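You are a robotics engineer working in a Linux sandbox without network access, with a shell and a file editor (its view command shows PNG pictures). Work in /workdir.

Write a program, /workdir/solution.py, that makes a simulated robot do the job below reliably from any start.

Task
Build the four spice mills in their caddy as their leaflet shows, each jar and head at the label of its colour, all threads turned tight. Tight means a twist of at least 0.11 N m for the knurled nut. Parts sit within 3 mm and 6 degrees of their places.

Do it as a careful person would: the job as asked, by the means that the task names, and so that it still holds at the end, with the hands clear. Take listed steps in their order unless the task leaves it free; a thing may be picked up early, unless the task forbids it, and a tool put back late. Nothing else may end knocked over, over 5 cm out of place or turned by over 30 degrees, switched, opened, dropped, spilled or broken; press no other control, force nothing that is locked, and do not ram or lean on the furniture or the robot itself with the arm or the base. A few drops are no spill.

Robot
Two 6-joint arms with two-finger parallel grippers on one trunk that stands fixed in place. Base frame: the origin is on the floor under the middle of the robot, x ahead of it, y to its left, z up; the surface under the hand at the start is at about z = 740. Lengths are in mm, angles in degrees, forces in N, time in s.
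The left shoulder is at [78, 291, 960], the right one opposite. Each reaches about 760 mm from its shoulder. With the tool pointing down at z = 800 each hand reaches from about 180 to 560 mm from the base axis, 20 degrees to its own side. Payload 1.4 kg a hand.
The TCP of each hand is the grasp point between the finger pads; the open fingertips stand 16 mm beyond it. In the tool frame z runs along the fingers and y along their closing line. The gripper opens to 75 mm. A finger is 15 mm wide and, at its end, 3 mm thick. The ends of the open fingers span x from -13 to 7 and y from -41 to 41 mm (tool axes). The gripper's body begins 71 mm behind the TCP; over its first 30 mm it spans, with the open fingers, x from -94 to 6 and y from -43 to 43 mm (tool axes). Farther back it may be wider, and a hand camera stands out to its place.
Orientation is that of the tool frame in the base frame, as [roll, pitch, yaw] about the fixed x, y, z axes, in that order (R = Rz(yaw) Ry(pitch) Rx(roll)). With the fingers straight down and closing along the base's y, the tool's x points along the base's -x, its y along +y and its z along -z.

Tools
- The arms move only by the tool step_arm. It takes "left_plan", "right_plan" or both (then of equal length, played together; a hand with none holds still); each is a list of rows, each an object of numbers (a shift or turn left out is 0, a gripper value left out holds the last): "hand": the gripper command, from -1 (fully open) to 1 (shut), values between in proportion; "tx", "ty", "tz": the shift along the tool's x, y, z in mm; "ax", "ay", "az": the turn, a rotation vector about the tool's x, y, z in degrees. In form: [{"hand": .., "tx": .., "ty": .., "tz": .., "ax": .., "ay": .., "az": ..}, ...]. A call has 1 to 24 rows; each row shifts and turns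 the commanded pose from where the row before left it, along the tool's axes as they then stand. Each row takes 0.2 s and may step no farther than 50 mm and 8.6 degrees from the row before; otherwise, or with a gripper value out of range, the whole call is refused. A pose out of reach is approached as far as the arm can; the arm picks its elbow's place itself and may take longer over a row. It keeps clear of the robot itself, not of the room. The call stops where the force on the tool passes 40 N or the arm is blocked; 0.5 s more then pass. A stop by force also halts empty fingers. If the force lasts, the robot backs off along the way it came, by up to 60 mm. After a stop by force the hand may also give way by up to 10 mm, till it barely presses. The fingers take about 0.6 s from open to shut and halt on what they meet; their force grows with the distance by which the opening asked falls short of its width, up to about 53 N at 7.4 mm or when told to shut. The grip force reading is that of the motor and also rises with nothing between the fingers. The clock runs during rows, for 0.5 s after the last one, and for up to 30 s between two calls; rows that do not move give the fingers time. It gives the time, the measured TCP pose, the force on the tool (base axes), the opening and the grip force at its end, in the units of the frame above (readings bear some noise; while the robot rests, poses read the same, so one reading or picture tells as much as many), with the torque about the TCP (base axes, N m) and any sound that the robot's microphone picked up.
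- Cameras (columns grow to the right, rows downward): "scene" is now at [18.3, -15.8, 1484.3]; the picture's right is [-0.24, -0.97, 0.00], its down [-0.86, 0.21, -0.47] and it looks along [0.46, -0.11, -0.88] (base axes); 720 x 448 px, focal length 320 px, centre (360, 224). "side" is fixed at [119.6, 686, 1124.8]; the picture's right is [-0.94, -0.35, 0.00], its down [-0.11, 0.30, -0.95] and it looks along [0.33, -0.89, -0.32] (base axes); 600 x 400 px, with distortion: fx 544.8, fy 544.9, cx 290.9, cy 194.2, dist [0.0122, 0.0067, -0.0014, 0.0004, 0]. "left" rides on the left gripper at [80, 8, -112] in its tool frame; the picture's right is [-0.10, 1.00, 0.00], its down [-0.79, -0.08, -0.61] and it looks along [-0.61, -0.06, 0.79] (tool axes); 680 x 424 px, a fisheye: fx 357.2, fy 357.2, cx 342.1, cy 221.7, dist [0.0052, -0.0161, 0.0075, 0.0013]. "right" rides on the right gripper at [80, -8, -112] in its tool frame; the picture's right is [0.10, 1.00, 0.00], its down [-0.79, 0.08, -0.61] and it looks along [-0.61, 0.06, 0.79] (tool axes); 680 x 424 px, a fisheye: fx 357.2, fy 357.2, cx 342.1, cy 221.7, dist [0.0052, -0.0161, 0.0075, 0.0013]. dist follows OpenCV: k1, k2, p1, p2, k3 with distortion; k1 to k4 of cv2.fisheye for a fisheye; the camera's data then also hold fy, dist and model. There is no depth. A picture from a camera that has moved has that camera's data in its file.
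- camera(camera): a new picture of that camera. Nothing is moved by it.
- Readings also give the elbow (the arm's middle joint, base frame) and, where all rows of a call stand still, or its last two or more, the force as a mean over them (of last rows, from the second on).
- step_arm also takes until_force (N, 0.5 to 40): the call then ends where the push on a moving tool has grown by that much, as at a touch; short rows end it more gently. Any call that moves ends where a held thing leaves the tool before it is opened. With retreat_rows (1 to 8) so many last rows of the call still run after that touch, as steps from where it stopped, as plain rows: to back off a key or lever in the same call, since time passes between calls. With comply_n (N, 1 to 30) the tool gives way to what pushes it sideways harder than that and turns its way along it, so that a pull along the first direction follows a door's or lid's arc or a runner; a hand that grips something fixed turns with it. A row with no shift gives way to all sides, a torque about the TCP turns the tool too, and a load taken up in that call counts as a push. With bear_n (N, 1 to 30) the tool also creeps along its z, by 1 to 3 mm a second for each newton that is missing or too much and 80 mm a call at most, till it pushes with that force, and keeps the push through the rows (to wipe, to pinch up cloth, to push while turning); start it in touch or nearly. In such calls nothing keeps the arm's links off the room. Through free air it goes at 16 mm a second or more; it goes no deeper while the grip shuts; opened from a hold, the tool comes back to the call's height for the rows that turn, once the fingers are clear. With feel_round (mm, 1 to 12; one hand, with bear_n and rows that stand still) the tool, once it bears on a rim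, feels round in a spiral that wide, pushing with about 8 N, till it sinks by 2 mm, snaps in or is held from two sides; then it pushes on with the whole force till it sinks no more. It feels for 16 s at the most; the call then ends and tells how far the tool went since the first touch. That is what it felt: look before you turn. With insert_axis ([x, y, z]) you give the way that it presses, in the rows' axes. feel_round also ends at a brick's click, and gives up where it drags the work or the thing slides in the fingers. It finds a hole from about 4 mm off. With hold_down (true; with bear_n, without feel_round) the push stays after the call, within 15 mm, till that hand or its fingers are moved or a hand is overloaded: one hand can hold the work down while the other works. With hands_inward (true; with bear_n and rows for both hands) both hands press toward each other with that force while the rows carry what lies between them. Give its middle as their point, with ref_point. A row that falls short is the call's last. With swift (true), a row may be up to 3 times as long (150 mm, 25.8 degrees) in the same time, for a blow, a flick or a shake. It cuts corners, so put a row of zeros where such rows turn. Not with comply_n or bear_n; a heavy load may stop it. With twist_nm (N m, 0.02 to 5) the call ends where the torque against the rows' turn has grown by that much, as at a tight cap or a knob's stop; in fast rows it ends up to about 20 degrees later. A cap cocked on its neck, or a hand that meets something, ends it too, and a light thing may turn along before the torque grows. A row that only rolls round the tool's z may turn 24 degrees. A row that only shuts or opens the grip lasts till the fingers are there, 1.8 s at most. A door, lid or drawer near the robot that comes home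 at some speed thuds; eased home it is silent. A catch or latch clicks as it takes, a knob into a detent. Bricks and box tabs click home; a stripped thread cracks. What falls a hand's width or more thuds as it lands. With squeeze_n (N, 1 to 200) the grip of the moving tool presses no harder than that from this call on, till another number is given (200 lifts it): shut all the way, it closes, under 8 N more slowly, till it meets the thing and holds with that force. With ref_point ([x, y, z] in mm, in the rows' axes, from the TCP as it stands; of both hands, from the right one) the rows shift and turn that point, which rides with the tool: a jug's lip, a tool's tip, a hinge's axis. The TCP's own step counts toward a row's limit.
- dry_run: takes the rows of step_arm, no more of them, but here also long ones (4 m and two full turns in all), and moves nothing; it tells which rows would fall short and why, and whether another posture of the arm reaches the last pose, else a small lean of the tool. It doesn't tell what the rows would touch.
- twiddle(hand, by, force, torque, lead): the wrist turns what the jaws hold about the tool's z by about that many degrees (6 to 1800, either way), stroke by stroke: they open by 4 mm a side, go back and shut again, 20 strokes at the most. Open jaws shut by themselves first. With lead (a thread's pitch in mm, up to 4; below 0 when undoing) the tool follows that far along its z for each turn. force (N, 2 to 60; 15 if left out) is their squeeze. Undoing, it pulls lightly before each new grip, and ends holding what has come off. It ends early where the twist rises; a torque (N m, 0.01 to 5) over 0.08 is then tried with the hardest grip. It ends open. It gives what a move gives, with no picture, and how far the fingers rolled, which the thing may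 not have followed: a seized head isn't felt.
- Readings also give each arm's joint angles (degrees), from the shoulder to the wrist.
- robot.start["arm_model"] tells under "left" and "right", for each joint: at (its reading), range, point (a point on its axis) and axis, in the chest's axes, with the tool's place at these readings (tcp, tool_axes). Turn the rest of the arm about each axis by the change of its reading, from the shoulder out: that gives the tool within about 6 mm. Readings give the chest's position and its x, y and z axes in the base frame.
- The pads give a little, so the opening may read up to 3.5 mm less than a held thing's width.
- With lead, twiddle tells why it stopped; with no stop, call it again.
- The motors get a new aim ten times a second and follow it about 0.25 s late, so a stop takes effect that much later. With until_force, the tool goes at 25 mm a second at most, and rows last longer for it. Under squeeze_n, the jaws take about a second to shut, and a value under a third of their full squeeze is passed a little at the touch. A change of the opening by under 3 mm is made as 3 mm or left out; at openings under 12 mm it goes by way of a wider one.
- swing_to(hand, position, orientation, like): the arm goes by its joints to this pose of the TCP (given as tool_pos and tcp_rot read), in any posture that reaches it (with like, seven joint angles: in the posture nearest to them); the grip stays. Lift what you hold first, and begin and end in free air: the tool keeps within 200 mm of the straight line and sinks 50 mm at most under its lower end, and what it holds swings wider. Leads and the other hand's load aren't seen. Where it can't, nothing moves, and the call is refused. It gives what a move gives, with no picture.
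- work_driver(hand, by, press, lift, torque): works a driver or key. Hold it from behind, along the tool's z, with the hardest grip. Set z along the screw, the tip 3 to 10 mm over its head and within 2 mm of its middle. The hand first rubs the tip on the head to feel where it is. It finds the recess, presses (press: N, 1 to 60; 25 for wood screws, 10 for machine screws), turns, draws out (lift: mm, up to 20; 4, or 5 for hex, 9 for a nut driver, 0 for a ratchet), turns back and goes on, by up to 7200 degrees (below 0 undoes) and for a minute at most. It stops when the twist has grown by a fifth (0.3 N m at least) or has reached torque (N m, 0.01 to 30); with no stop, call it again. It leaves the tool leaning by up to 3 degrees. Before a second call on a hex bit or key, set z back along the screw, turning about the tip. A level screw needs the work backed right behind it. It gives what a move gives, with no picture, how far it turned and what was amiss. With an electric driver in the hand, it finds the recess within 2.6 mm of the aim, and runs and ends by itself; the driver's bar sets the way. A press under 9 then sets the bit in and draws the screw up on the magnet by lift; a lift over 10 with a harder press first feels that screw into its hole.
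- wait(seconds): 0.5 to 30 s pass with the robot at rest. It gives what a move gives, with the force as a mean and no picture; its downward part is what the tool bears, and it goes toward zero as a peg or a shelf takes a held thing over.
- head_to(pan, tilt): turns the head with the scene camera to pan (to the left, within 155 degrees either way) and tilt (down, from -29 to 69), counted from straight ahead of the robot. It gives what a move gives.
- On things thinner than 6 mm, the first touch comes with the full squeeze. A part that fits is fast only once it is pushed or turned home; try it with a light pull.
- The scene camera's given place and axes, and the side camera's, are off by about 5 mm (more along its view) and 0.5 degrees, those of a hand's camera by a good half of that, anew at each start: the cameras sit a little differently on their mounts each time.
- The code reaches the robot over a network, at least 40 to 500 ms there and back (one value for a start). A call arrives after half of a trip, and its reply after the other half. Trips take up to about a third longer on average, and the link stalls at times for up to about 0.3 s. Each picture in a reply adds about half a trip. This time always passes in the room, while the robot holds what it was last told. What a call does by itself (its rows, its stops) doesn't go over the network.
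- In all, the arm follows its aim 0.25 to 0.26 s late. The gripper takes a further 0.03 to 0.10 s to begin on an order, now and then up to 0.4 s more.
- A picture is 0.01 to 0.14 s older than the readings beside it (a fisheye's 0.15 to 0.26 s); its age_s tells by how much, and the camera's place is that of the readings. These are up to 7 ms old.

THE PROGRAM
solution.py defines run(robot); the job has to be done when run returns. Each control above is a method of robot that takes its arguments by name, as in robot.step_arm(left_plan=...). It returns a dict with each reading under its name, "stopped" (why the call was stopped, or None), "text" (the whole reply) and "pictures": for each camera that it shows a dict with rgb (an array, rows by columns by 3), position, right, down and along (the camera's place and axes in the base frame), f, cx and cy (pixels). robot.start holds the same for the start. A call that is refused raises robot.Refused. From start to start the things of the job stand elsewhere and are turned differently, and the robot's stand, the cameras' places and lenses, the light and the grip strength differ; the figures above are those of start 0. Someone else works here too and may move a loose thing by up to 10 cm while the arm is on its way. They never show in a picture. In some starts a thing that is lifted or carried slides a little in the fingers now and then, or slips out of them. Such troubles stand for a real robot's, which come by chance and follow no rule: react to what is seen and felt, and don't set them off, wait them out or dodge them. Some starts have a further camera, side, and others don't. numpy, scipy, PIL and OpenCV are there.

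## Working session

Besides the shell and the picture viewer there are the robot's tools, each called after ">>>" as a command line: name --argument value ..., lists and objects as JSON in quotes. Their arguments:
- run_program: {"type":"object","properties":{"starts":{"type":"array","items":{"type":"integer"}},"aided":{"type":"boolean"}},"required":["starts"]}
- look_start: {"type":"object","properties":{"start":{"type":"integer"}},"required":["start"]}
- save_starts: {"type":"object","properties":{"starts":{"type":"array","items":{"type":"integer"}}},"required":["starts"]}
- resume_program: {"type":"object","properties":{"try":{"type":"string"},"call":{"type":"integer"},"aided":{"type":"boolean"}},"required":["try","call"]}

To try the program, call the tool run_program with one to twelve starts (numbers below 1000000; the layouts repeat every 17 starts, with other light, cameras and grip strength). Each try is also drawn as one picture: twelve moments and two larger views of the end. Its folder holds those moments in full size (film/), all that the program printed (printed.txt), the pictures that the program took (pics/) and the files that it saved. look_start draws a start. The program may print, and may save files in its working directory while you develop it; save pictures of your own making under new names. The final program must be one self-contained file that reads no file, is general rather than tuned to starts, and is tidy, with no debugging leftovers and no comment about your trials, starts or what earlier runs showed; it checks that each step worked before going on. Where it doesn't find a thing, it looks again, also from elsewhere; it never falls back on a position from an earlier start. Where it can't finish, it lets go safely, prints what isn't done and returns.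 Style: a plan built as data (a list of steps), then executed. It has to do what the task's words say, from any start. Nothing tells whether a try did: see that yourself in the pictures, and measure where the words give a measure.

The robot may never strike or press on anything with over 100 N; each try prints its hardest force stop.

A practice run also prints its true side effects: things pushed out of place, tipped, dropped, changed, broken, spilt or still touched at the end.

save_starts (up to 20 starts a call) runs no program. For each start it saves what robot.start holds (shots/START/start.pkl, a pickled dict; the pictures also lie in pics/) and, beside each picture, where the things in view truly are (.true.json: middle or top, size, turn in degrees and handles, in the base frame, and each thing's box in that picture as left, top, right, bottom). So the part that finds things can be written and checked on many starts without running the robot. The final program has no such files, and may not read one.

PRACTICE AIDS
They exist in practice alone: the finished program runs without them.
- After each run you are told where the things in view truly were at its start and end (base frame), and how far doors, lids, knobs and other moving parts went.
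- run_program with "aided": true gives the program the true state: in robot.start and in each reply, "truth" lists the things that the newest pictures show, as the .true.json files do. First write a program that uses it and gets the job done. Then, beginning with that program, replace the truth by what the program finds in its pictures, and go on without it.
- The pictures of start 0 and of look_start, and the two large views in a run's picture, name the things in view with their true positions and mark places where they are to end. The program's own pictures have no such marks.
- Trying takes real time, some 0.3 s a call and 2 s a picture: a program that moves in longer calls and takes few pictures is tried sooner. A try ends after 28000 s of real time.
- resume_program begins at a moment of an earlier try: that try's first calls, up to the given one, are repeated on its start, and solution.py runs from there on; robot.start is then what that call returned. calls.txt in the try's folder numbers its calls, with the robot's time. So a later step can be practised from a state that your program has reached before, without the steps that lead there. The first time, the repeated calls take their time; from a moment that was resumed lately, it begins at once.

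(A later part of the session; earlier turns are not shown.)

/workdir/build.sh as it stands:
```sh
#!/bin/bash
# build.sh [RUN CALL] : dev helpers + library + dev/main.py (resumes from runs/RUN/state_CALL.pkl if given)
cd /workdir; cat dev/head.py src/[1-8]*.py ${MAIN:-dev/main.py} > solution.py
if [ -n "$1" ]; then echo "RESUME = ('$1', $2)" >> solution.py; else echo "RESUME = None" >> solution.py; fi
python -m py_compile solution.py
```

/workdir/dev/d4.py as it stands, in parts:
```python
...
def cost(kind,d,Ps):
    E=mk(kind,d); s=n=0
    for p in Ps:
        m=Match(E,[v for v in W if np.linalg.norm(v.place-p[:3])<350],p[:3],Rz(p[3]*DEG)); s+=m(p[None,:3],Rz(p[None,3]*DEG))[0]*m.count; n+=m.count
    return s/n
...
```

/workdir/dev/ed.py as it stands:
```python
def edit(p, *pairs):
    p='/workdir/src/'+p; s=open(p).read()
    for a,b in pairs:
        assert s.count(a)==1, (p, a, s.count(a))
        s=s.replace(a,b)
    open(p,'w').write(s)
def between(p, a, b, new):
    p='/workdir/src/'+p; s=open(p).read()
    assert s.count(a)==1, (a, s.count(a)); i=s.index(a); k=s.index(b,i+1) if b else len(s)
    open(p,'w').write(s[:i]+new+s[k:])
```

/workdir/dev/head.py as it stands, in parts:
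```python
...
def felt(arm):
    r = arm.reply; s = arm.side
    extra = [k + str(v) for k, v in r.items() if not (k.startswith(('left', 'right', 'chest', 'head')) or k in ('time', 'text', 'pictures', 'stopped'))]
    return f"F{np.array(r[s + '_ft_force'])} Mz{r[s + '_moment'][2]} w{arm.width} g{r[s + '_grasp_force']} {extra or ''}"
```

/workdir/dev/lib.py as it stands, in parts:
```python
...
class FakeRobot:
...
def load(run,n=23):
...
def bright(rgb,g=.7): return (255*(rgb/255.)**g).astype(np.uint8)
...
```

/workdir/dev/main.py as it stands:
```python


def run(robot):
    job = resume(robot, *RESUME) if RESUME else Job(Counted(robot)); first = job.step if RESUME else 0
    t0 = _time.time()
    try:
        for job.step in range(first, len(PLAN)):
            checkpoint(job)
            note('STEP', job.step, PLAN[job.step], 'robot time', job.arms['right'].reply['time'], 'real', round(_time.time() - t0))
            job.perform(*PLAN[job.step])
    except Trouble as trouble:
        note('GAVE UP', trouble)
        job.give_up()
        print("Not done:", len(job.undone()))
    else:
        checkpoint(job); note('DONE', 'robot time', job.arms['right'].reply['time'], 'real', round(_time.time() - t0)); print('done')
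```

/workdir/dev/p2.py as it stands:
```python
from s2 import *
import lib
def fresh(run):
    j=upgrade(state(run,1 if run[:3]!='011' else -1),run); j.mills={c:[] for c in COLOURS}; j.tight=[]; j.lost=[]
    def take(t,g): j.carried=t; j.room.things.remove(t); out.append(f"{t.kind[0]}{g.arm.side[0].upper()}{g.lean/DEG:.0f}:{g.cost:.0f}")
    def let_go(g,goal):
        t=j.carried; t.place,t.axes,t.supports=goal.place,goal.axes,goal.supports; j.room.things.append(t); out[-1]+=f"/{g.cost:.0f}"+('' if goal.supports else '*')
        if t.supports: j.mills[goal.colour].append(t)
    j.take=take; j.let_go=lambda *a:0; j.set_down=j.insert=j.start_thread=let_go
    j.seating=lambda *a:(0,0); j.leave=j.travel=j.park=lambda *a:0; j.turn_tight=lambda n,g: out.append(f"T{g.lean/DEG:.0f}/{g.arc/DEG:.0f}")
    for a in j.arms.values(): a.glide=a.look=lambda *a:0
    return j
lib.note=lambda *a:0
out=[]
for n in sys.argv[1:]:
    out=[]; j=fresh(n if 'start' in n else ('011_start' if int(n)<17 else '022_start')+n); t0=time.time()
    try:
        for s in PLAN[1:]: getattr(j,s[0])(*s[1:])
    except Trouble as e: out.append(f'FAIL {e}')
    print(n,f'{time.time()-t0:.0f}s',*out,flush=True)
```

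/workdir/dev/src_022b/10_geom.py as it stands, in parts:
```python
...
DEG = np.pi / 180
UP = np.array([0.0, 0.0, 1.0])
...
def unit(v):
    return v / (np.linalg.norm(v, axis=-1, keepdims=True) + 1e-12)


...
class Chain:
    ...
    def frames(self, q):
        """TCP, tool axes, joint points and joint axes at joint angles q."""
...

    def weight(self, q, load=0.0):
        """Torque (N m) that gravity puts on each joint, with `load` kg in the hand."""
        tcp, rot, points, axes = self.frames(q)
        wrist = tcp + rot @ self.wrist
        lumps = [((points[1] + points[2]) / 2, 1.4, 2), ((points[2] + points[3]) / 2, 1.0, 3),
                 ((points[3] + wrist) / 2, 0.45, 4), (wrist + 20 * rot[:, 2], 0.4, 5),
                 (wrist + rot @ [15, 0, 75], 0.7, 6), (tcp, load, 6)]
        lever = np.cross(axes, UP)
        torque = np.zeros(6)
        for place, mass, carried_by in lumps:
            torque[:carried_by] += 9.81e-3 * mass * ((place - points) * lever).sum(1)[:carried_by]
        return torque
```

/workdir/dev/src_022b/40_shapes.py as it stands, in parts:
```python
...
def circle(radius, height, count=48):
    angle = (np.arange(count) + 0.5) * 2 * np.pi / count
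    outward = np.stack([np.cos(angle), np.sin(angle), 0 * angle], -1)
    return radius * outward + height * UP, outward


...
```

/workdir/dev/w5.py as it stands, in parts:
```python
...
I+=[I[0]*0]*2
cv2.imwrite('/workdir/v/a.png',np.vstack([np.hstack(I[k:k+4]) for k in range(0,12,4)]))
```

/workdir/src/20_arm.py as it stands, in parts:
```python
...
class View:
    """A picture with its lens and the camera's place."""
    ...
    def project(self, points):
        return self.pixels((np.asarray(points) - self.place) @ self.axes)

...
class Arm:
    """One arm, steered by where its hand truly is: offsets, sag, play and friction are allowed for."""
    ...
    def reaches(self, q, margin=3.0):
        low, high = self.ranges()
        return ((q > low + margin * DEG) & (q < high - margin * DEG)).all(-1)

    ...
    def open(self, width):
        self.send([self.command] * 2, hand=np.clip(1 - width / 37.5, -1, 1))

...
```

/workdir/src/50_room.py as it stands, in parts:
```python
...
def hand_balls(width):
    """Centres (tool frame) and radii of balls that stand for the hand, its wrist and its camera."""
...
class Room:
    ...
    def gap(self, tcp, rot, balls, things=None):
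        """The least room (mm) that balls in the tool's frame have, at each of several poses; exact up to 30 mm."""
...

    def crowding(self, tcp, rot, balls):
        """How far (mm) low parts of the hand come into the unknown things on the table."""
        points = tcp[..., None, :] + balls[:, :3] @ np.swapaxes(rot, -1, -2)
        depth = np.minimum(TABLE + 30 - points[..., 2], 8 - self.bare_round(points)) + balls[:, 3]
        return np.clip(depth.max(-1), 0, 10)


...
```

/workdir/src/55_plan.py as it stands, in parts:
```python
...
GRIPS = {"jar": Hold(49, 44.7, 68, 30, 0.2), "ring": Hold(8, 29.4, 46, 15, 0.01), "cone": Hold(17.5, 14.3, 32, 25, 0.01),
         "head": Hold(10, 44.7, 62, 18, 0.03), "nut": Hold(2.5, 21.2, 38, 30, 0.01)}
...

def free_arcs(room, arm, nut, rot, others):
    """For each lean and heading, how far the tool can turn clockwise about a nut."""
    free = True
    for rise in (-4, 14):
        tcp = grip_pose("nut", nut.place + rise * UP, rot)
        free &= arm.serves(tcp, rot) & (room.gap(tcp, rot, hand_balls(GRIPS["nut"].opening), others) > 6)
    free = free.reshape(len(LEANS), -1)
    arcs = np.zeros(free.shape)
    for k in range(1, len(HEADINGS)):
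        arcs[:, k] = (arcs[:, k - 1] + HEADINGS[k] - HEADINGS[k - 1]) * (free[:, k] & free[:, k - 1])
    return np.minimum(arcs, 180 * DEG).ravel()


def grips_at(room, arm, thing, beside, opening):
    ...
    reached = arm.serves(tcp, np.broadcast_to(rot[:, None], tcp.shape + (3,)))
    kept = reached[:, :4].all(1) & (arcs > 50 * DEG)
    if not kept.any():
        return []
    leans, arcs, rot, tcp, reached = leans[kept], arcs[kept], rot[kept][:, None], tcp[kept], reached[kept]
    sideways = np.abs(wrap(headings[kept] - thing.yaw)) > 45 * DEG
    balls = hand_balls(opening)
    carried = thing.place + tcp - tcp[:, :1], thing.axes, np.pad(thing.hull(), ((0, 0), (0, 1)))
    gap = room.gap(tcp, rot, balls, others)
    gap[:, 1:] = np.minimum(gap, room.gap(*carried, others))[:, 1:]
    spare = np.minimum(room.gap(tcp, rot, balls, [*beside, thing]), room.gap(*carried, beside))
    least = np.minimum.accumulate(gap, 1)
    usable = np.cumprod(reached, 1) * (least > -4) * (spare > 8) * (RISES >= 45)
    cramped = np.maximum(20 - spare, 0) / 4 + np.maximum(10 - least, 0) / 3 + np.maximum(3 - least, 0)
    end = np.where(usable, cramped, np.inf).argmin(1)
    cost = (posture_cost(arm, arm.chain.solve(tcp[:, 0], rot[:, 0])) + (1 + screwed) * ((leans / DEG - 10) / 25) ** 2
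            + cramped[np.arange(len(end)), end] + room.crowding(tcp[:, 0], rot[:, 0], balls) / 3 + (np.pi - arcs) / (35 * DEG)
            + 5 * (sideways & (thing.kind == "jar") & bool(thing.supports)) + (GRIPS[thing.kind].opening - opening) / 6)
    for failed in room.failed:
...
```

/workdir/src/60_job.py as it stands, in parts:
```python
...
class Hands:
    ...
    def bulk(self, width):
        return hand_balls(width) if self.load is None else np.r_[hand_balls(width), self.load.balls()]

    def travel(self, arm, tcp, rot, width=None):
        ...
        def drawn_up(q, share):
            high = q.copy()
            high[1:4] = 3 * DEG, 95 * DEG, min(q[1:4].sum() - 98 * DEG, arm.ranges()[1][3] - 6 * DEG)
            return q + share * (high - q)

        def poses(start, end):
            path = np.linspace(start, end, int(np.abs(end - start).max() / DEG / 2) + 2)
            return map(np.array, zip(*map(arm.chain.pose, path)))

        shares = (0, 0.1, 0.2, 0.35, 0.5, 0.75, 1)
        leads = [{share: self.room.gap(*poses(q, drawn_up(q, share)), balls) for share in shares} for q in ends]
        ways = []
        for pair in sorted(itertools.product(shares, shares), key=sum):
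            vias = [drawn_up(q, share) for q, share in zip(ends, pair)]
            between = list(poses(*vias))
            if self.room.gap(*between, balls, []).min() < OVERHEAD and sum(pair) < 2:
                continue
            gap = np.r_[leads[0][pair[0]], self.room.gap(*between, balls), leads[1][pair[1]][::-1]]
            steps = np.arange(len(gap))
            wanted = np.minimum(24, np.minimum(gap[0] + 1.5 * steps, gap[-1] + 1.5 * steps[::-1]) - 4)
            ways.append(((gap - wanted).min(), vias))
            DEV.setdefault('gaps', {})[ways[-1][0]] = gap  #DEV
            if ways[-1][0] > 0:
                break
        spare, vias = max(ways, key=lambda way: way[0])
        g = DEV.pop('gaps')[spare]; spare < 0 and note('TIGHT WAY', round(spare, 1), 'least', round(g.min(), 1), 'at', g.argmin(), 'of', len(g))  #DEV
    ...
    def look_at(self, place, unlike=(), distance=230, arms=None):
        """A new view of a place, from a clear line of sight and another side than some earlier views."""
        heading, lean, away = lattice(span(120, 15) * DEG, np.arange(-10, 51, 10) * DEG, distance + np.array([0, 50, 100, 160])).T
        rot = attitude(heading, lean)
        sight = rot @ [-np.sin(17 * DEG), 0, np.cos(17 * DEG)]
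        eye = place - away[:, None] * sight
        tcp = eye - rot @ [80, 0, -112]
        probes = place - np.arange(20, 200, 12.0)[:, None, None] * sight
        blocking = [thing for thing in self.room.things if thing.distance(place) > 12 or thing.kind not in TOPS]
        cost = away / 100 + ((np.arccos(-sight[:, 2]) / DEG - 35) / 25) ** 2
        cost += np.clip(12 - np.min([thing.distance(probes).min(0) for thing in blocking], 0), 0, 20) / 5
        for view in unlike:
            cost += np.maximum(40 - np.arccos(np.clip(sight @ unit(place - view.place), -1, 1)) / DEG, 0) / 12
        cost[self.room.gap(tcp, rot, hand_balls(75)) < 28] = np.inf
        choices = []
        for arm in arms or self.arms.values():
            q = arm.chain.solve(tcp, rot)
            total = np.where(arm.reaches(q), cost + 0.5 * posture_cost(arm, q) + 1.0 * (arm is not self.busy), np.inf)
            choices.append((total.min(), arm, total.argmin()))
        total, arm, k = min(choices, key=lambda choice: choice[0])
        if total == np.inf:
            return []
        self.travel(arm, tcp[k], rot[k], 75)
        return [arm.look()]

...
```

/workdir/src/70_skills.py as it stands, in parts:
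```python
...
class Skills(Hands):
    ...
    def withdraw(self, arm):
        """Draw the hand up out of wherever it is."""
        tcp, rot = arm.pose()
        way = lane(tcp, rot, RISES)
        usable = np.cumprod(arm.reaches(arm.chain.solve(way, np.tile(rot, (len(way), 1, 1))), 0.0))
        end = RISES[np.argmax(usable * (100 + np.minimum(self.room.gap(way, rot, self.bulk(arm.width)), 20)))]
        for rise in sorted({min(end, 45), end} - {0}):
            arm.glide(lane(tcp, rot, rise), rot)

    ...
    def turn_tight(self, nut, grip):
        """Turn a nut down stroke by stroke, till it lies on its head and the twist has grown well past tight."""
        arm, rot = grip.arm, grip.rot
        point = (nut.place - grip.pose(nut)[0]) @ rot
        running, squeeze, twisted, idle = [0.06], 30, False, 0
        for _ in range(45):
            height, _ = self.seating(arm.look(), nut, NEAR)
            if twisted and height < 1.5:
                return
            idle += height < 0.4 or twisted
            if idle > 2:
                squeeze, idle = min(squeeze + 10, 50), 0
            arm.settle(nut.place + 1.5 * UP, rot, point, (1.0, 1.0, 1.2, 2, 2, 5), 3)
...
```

```bash
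cd /workdir/dev; cat > q3.py <<'EOF'
from s1 import *
import json
S=pickle.load(open('/workdir/shots/0/start.pkl','rb')); print(S['pictures'].keys())
I=[]
for n in range(17):
    S=pickle.load(open(f'/workdir/shots/{n}/start.pkl','rb'))
    if 'side' not in S['pictures']: continue
    v=View(S['pictures']['side']); a=Arm(FakeRobot(n),'left')
    tcp,rot,P,A=a.chain.frames(a.q); w=tcp+rot@a.chain.wrist; level=unit(np.cross(UP,w-P[0])); out=unit(np.cross(rot[:,2],level))
    c=v.project(w); s=3.0; M=np.array([[s,0,220-s*c[0]],[0,s,200-s*c[1]]])
    if not (0<c[0]<600 and 30<c[1]<400): continue
    im=cv2.warpAffine(bright(v.rgb),M,(440,440),flags=cv2.INTER_CUBIC)[...,::-1].copy()
    for p,r,col in ((w,48,(0,255,0)),(w+52*out,34,(0,0,255)),(P[3],42,(255,0,0)),(tcp,3,(0,255,255)),(tcp+rot@[-44,0,-110],42,(0,255,0)),(tcp+rot@[84,0,-118],24,(0,255,0))):
        u=v.project(p)@M[:,:2].T+M[:,2]; cv2.circle(im,tuple(int(x) for x in u),int(r*s*v.focal[0]/np.linalg.norm(p-v.place)),col,1)
    cv2.putText(im,str(n),(5,15),0,.5,(0,255,0)); I.append(im)
print(len(I)); I=(I+I+I)[:3]
cv2.imwrite('/workdir/v/a.png',np.hstack(I))
EOF
python q3.py
```

```text
dict_keys(['scene', 'right', 'left', 'side'])
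5
```

View /workdir/v/a.png

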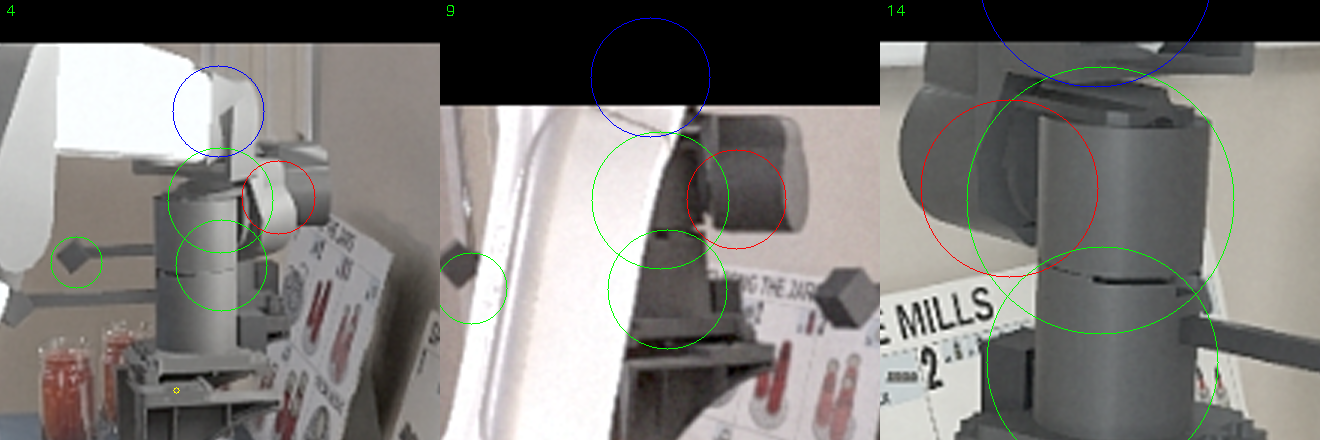

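```bash
cd /workdir/dev; python - <<'EOF'
from ed import *
edit('10_geom.py',('''    def weight(self''','''    def knuckle(self, tcp, rot):
        """The middle of the motor that juts out of the wrist, ahead of the arm and square to the tool."""
        wrist = tcp + rot @ self.wrist
        return wrist + 56 * unit(np.cross(rot[..., 2], np.cross(UP, wrist - self.points[0])))

    def weight(self'''))
edit('50_room.py',('''    def crowding(''','''    def hand_gap(self, arm, tcp, rot, balls, things=None):
        """The least room that an arm's knuckle and the balls of its hand have."""
        knuckle = self.gap(arm.chain.knuckle(tcp, rot), rot, np.array([[0, 0, 0, 36.0]]), things)
        return np.minimum(knuckle, self.gap(tcp, rot, balls, things))

    def crowding('''))
edit('55_plan.py',('(room.gap(tcp, rot, hand_balls(GRIPS["nut"].opening), others) > 6)','(room.hand_gap(arm, tcp, rot, hand_balls(GRIPS["nut"].opening), others) > 6)'),
('gap = room.gap(tcp, rot, balls, others)','gap = room.hand_gap(arm, tcp, rot, balls, others)'),
('np.minimum(room.gap(tcp, rot, balls, [*beside, thing])','np.minimum(room.hand_gap(arm, tcp, rot, balls, [*beside, thing])'))
edit('60_job.py',('''        def poses(start, end):
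            path = np.linspace(start, end, int(np.abs(end - start).max() / DEG / 2) + 2)
            return map(np.array, zip(*map(arm.chain.pose, path)))
''','''        def gaps(start, end, things=None):
            path = np.linspace(start, end, int(np.abs(end - start).max() / DEG / 2) + 2)
            return self.room.hand_gap(arm, *map(np.array, zip(*map(arm.chain.pose, path))), balls, things)
'''),
('self.room.gap(*poses(q, drawn_up(q, share)), balls)','gaps(q, drawn_up(q, share))'),
('''            between = list(poses(*vias))
            if self.room.gap(*between, balls, []).min()''','''            if gaps(*vias, []).min()'''),
('self.room.gap(*between, balls)','gaps(*vias)'),
('''        cost[self.room.gap(tcp, rot, hand_balls(75)) < 28] = np.inf
''',''),
('''            total = np.where(arm.reaches(q), cost''','''            free = arm.reaches(q) & (self.room.hand_gap(arm, tcp, rot, hand_balls(75)) > 28)
            total = np.where(free, cost'''))
edit('70_skills.py',('self.room.gap(way, rot, self.bulk(arm.width))','self.room.hand_gap(arm, way, rot, self.bulk(arm.width))'),
('running, squeeze, twisted, idle = [0.06], 30, False, 0','running, squeeze, twisted, idle = [0.06], 35, False, 0'))
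edit('55_plan.py',('''def free_arcs(room, arm, nut, rot, others):''','''def free_arcs(room, arm, nut, rot, others):'''))
EOF
(python p2.py 24 22 5 0 1 2 19 20 > /tmp/a.txt 2>&1 &  python p2.py 3 10 11 13 21 23 25 > /tmp/b.txt 2>&1; wait; cat /tmp/a.txt /tmp/b.txt | sed -E 's/ [jrch][LR][0-9]+:[0-3]\/[0-3]( |$)/ /g; s/ [jrch][LR][0-9]+:[0-3]\/[0-3]( |$)/ /g;s/ [jrch][LR][0-9]+:[0-3]\/[0-3]( |$)/ /g')
```

```text
24 29s nR25:3/2* jL55:9/4 cR25:3/0 nR10:1/1 T10/180 nR10:1/1 T10/180 nR10:1/1 T10/180 nR20:2/2 T20/127
22 27s rR25:1/0* jL25:0/0* cR25:0/0 nR10:1/1 T10/180 nR10:1/1 T10/180 nR10:1/1 T10/180 nR0:9/1 T10/180
5 25s rR30:1/1* jL25:0/0* cR25:0/0 nR10:1/1 T10/180 nR10:1/1 T10/180 nR10:1/1 T10/180 nR0:6/1 T10/180
0 22s jL10:0/0* cR10:0/0 nR10:1/1 T10/180 nR10:1/1 T10/157 nR20:2/1 T5/180 nR5:4/1 T10/180
1 25s nR25:2/2* jL30:1/1* cR10:0/0 nR10:1/1 T10/180 nR10:1/1 T10/180 nR15:2/2 T15/150 nR5:4/1 T5/180
2 27s cL25:1/0* rR20:3/0 hR20:0/0 nR10:1/1 T10/180 nR5:2/1 T5/180 nL15:1/2 T15/120 nR35:5/4 T15/150
19 31s cL25:1/0* rR20:2/0 hR20:0/0 nR5:1/1 T5/180 nR10:1/1 T10/180 nR15:1/2 T15/150 nR40:4/5 T20/142
20 16s jL20:0/0* cR25:0/0 hR50:5/3 nR20:2/3 T25/113 nR25:2/3 T25/97 nR25:2/4 T30/97 nR35:3/5 T35/82
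3 16s jL20:0/0* rR45:4/2 hR50:6/3 nR20:2/3 T25/120 nR25:2/3 T25/113 nR25:2/4 T30/97 nR35:3/5 T35/82
10 15s jL55:4/3* cR25:0/0 nR20:2/3 T20/90 nR20:2/4 T25/105 nR25:2/4 T30/97 nR35:3/5 T35/75
11 25s cR30:1/1* jL10:0/0* cR25:0/0 nR10:1/1 T10/150 nR20:2/2 T20/135 nR25:2/4 T25/90 nL25:2/4 T25/75
13 31s cR25:0/0* nR30:2/2* jL10:0/0* cR10:0/0 nR10:1/1 T10/180 nR5:2/1 T5/180 nR5:2/1 T10/180 nR15:2/2 T15/127
21 33s rL5:1/0 hR20:2/0 nL10:1/1 T10/180 nR35:7/4 T5/180 nR-15:6/2* nR10:1/1 T10/180 nR-15:7/2* nR10:1/1 T10/165
23 26s rL20:0/0 hR25:1/0 nR5:1/1 T5/180 nR15:1/1 T15/165 nR-5:3/1 T10/180 nR50:10/4* nL15:1/2 T15/150
25 32s cL5:2/0* rL10:0/0 hR10:0/0 nR10:1/1 T10/180 nR5:2/1 T5/180 nL10:1/1 T10/180 nR10:2/1 T10/180
```

```bash
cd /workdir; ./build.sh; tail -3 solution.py
```

```text
    else:
        checkpoint(job); note('DONE', 'robot time', job.arms['right'].reply['time'], 'real', round(_time.time() - t0)); print('done')
RESUME = None
```

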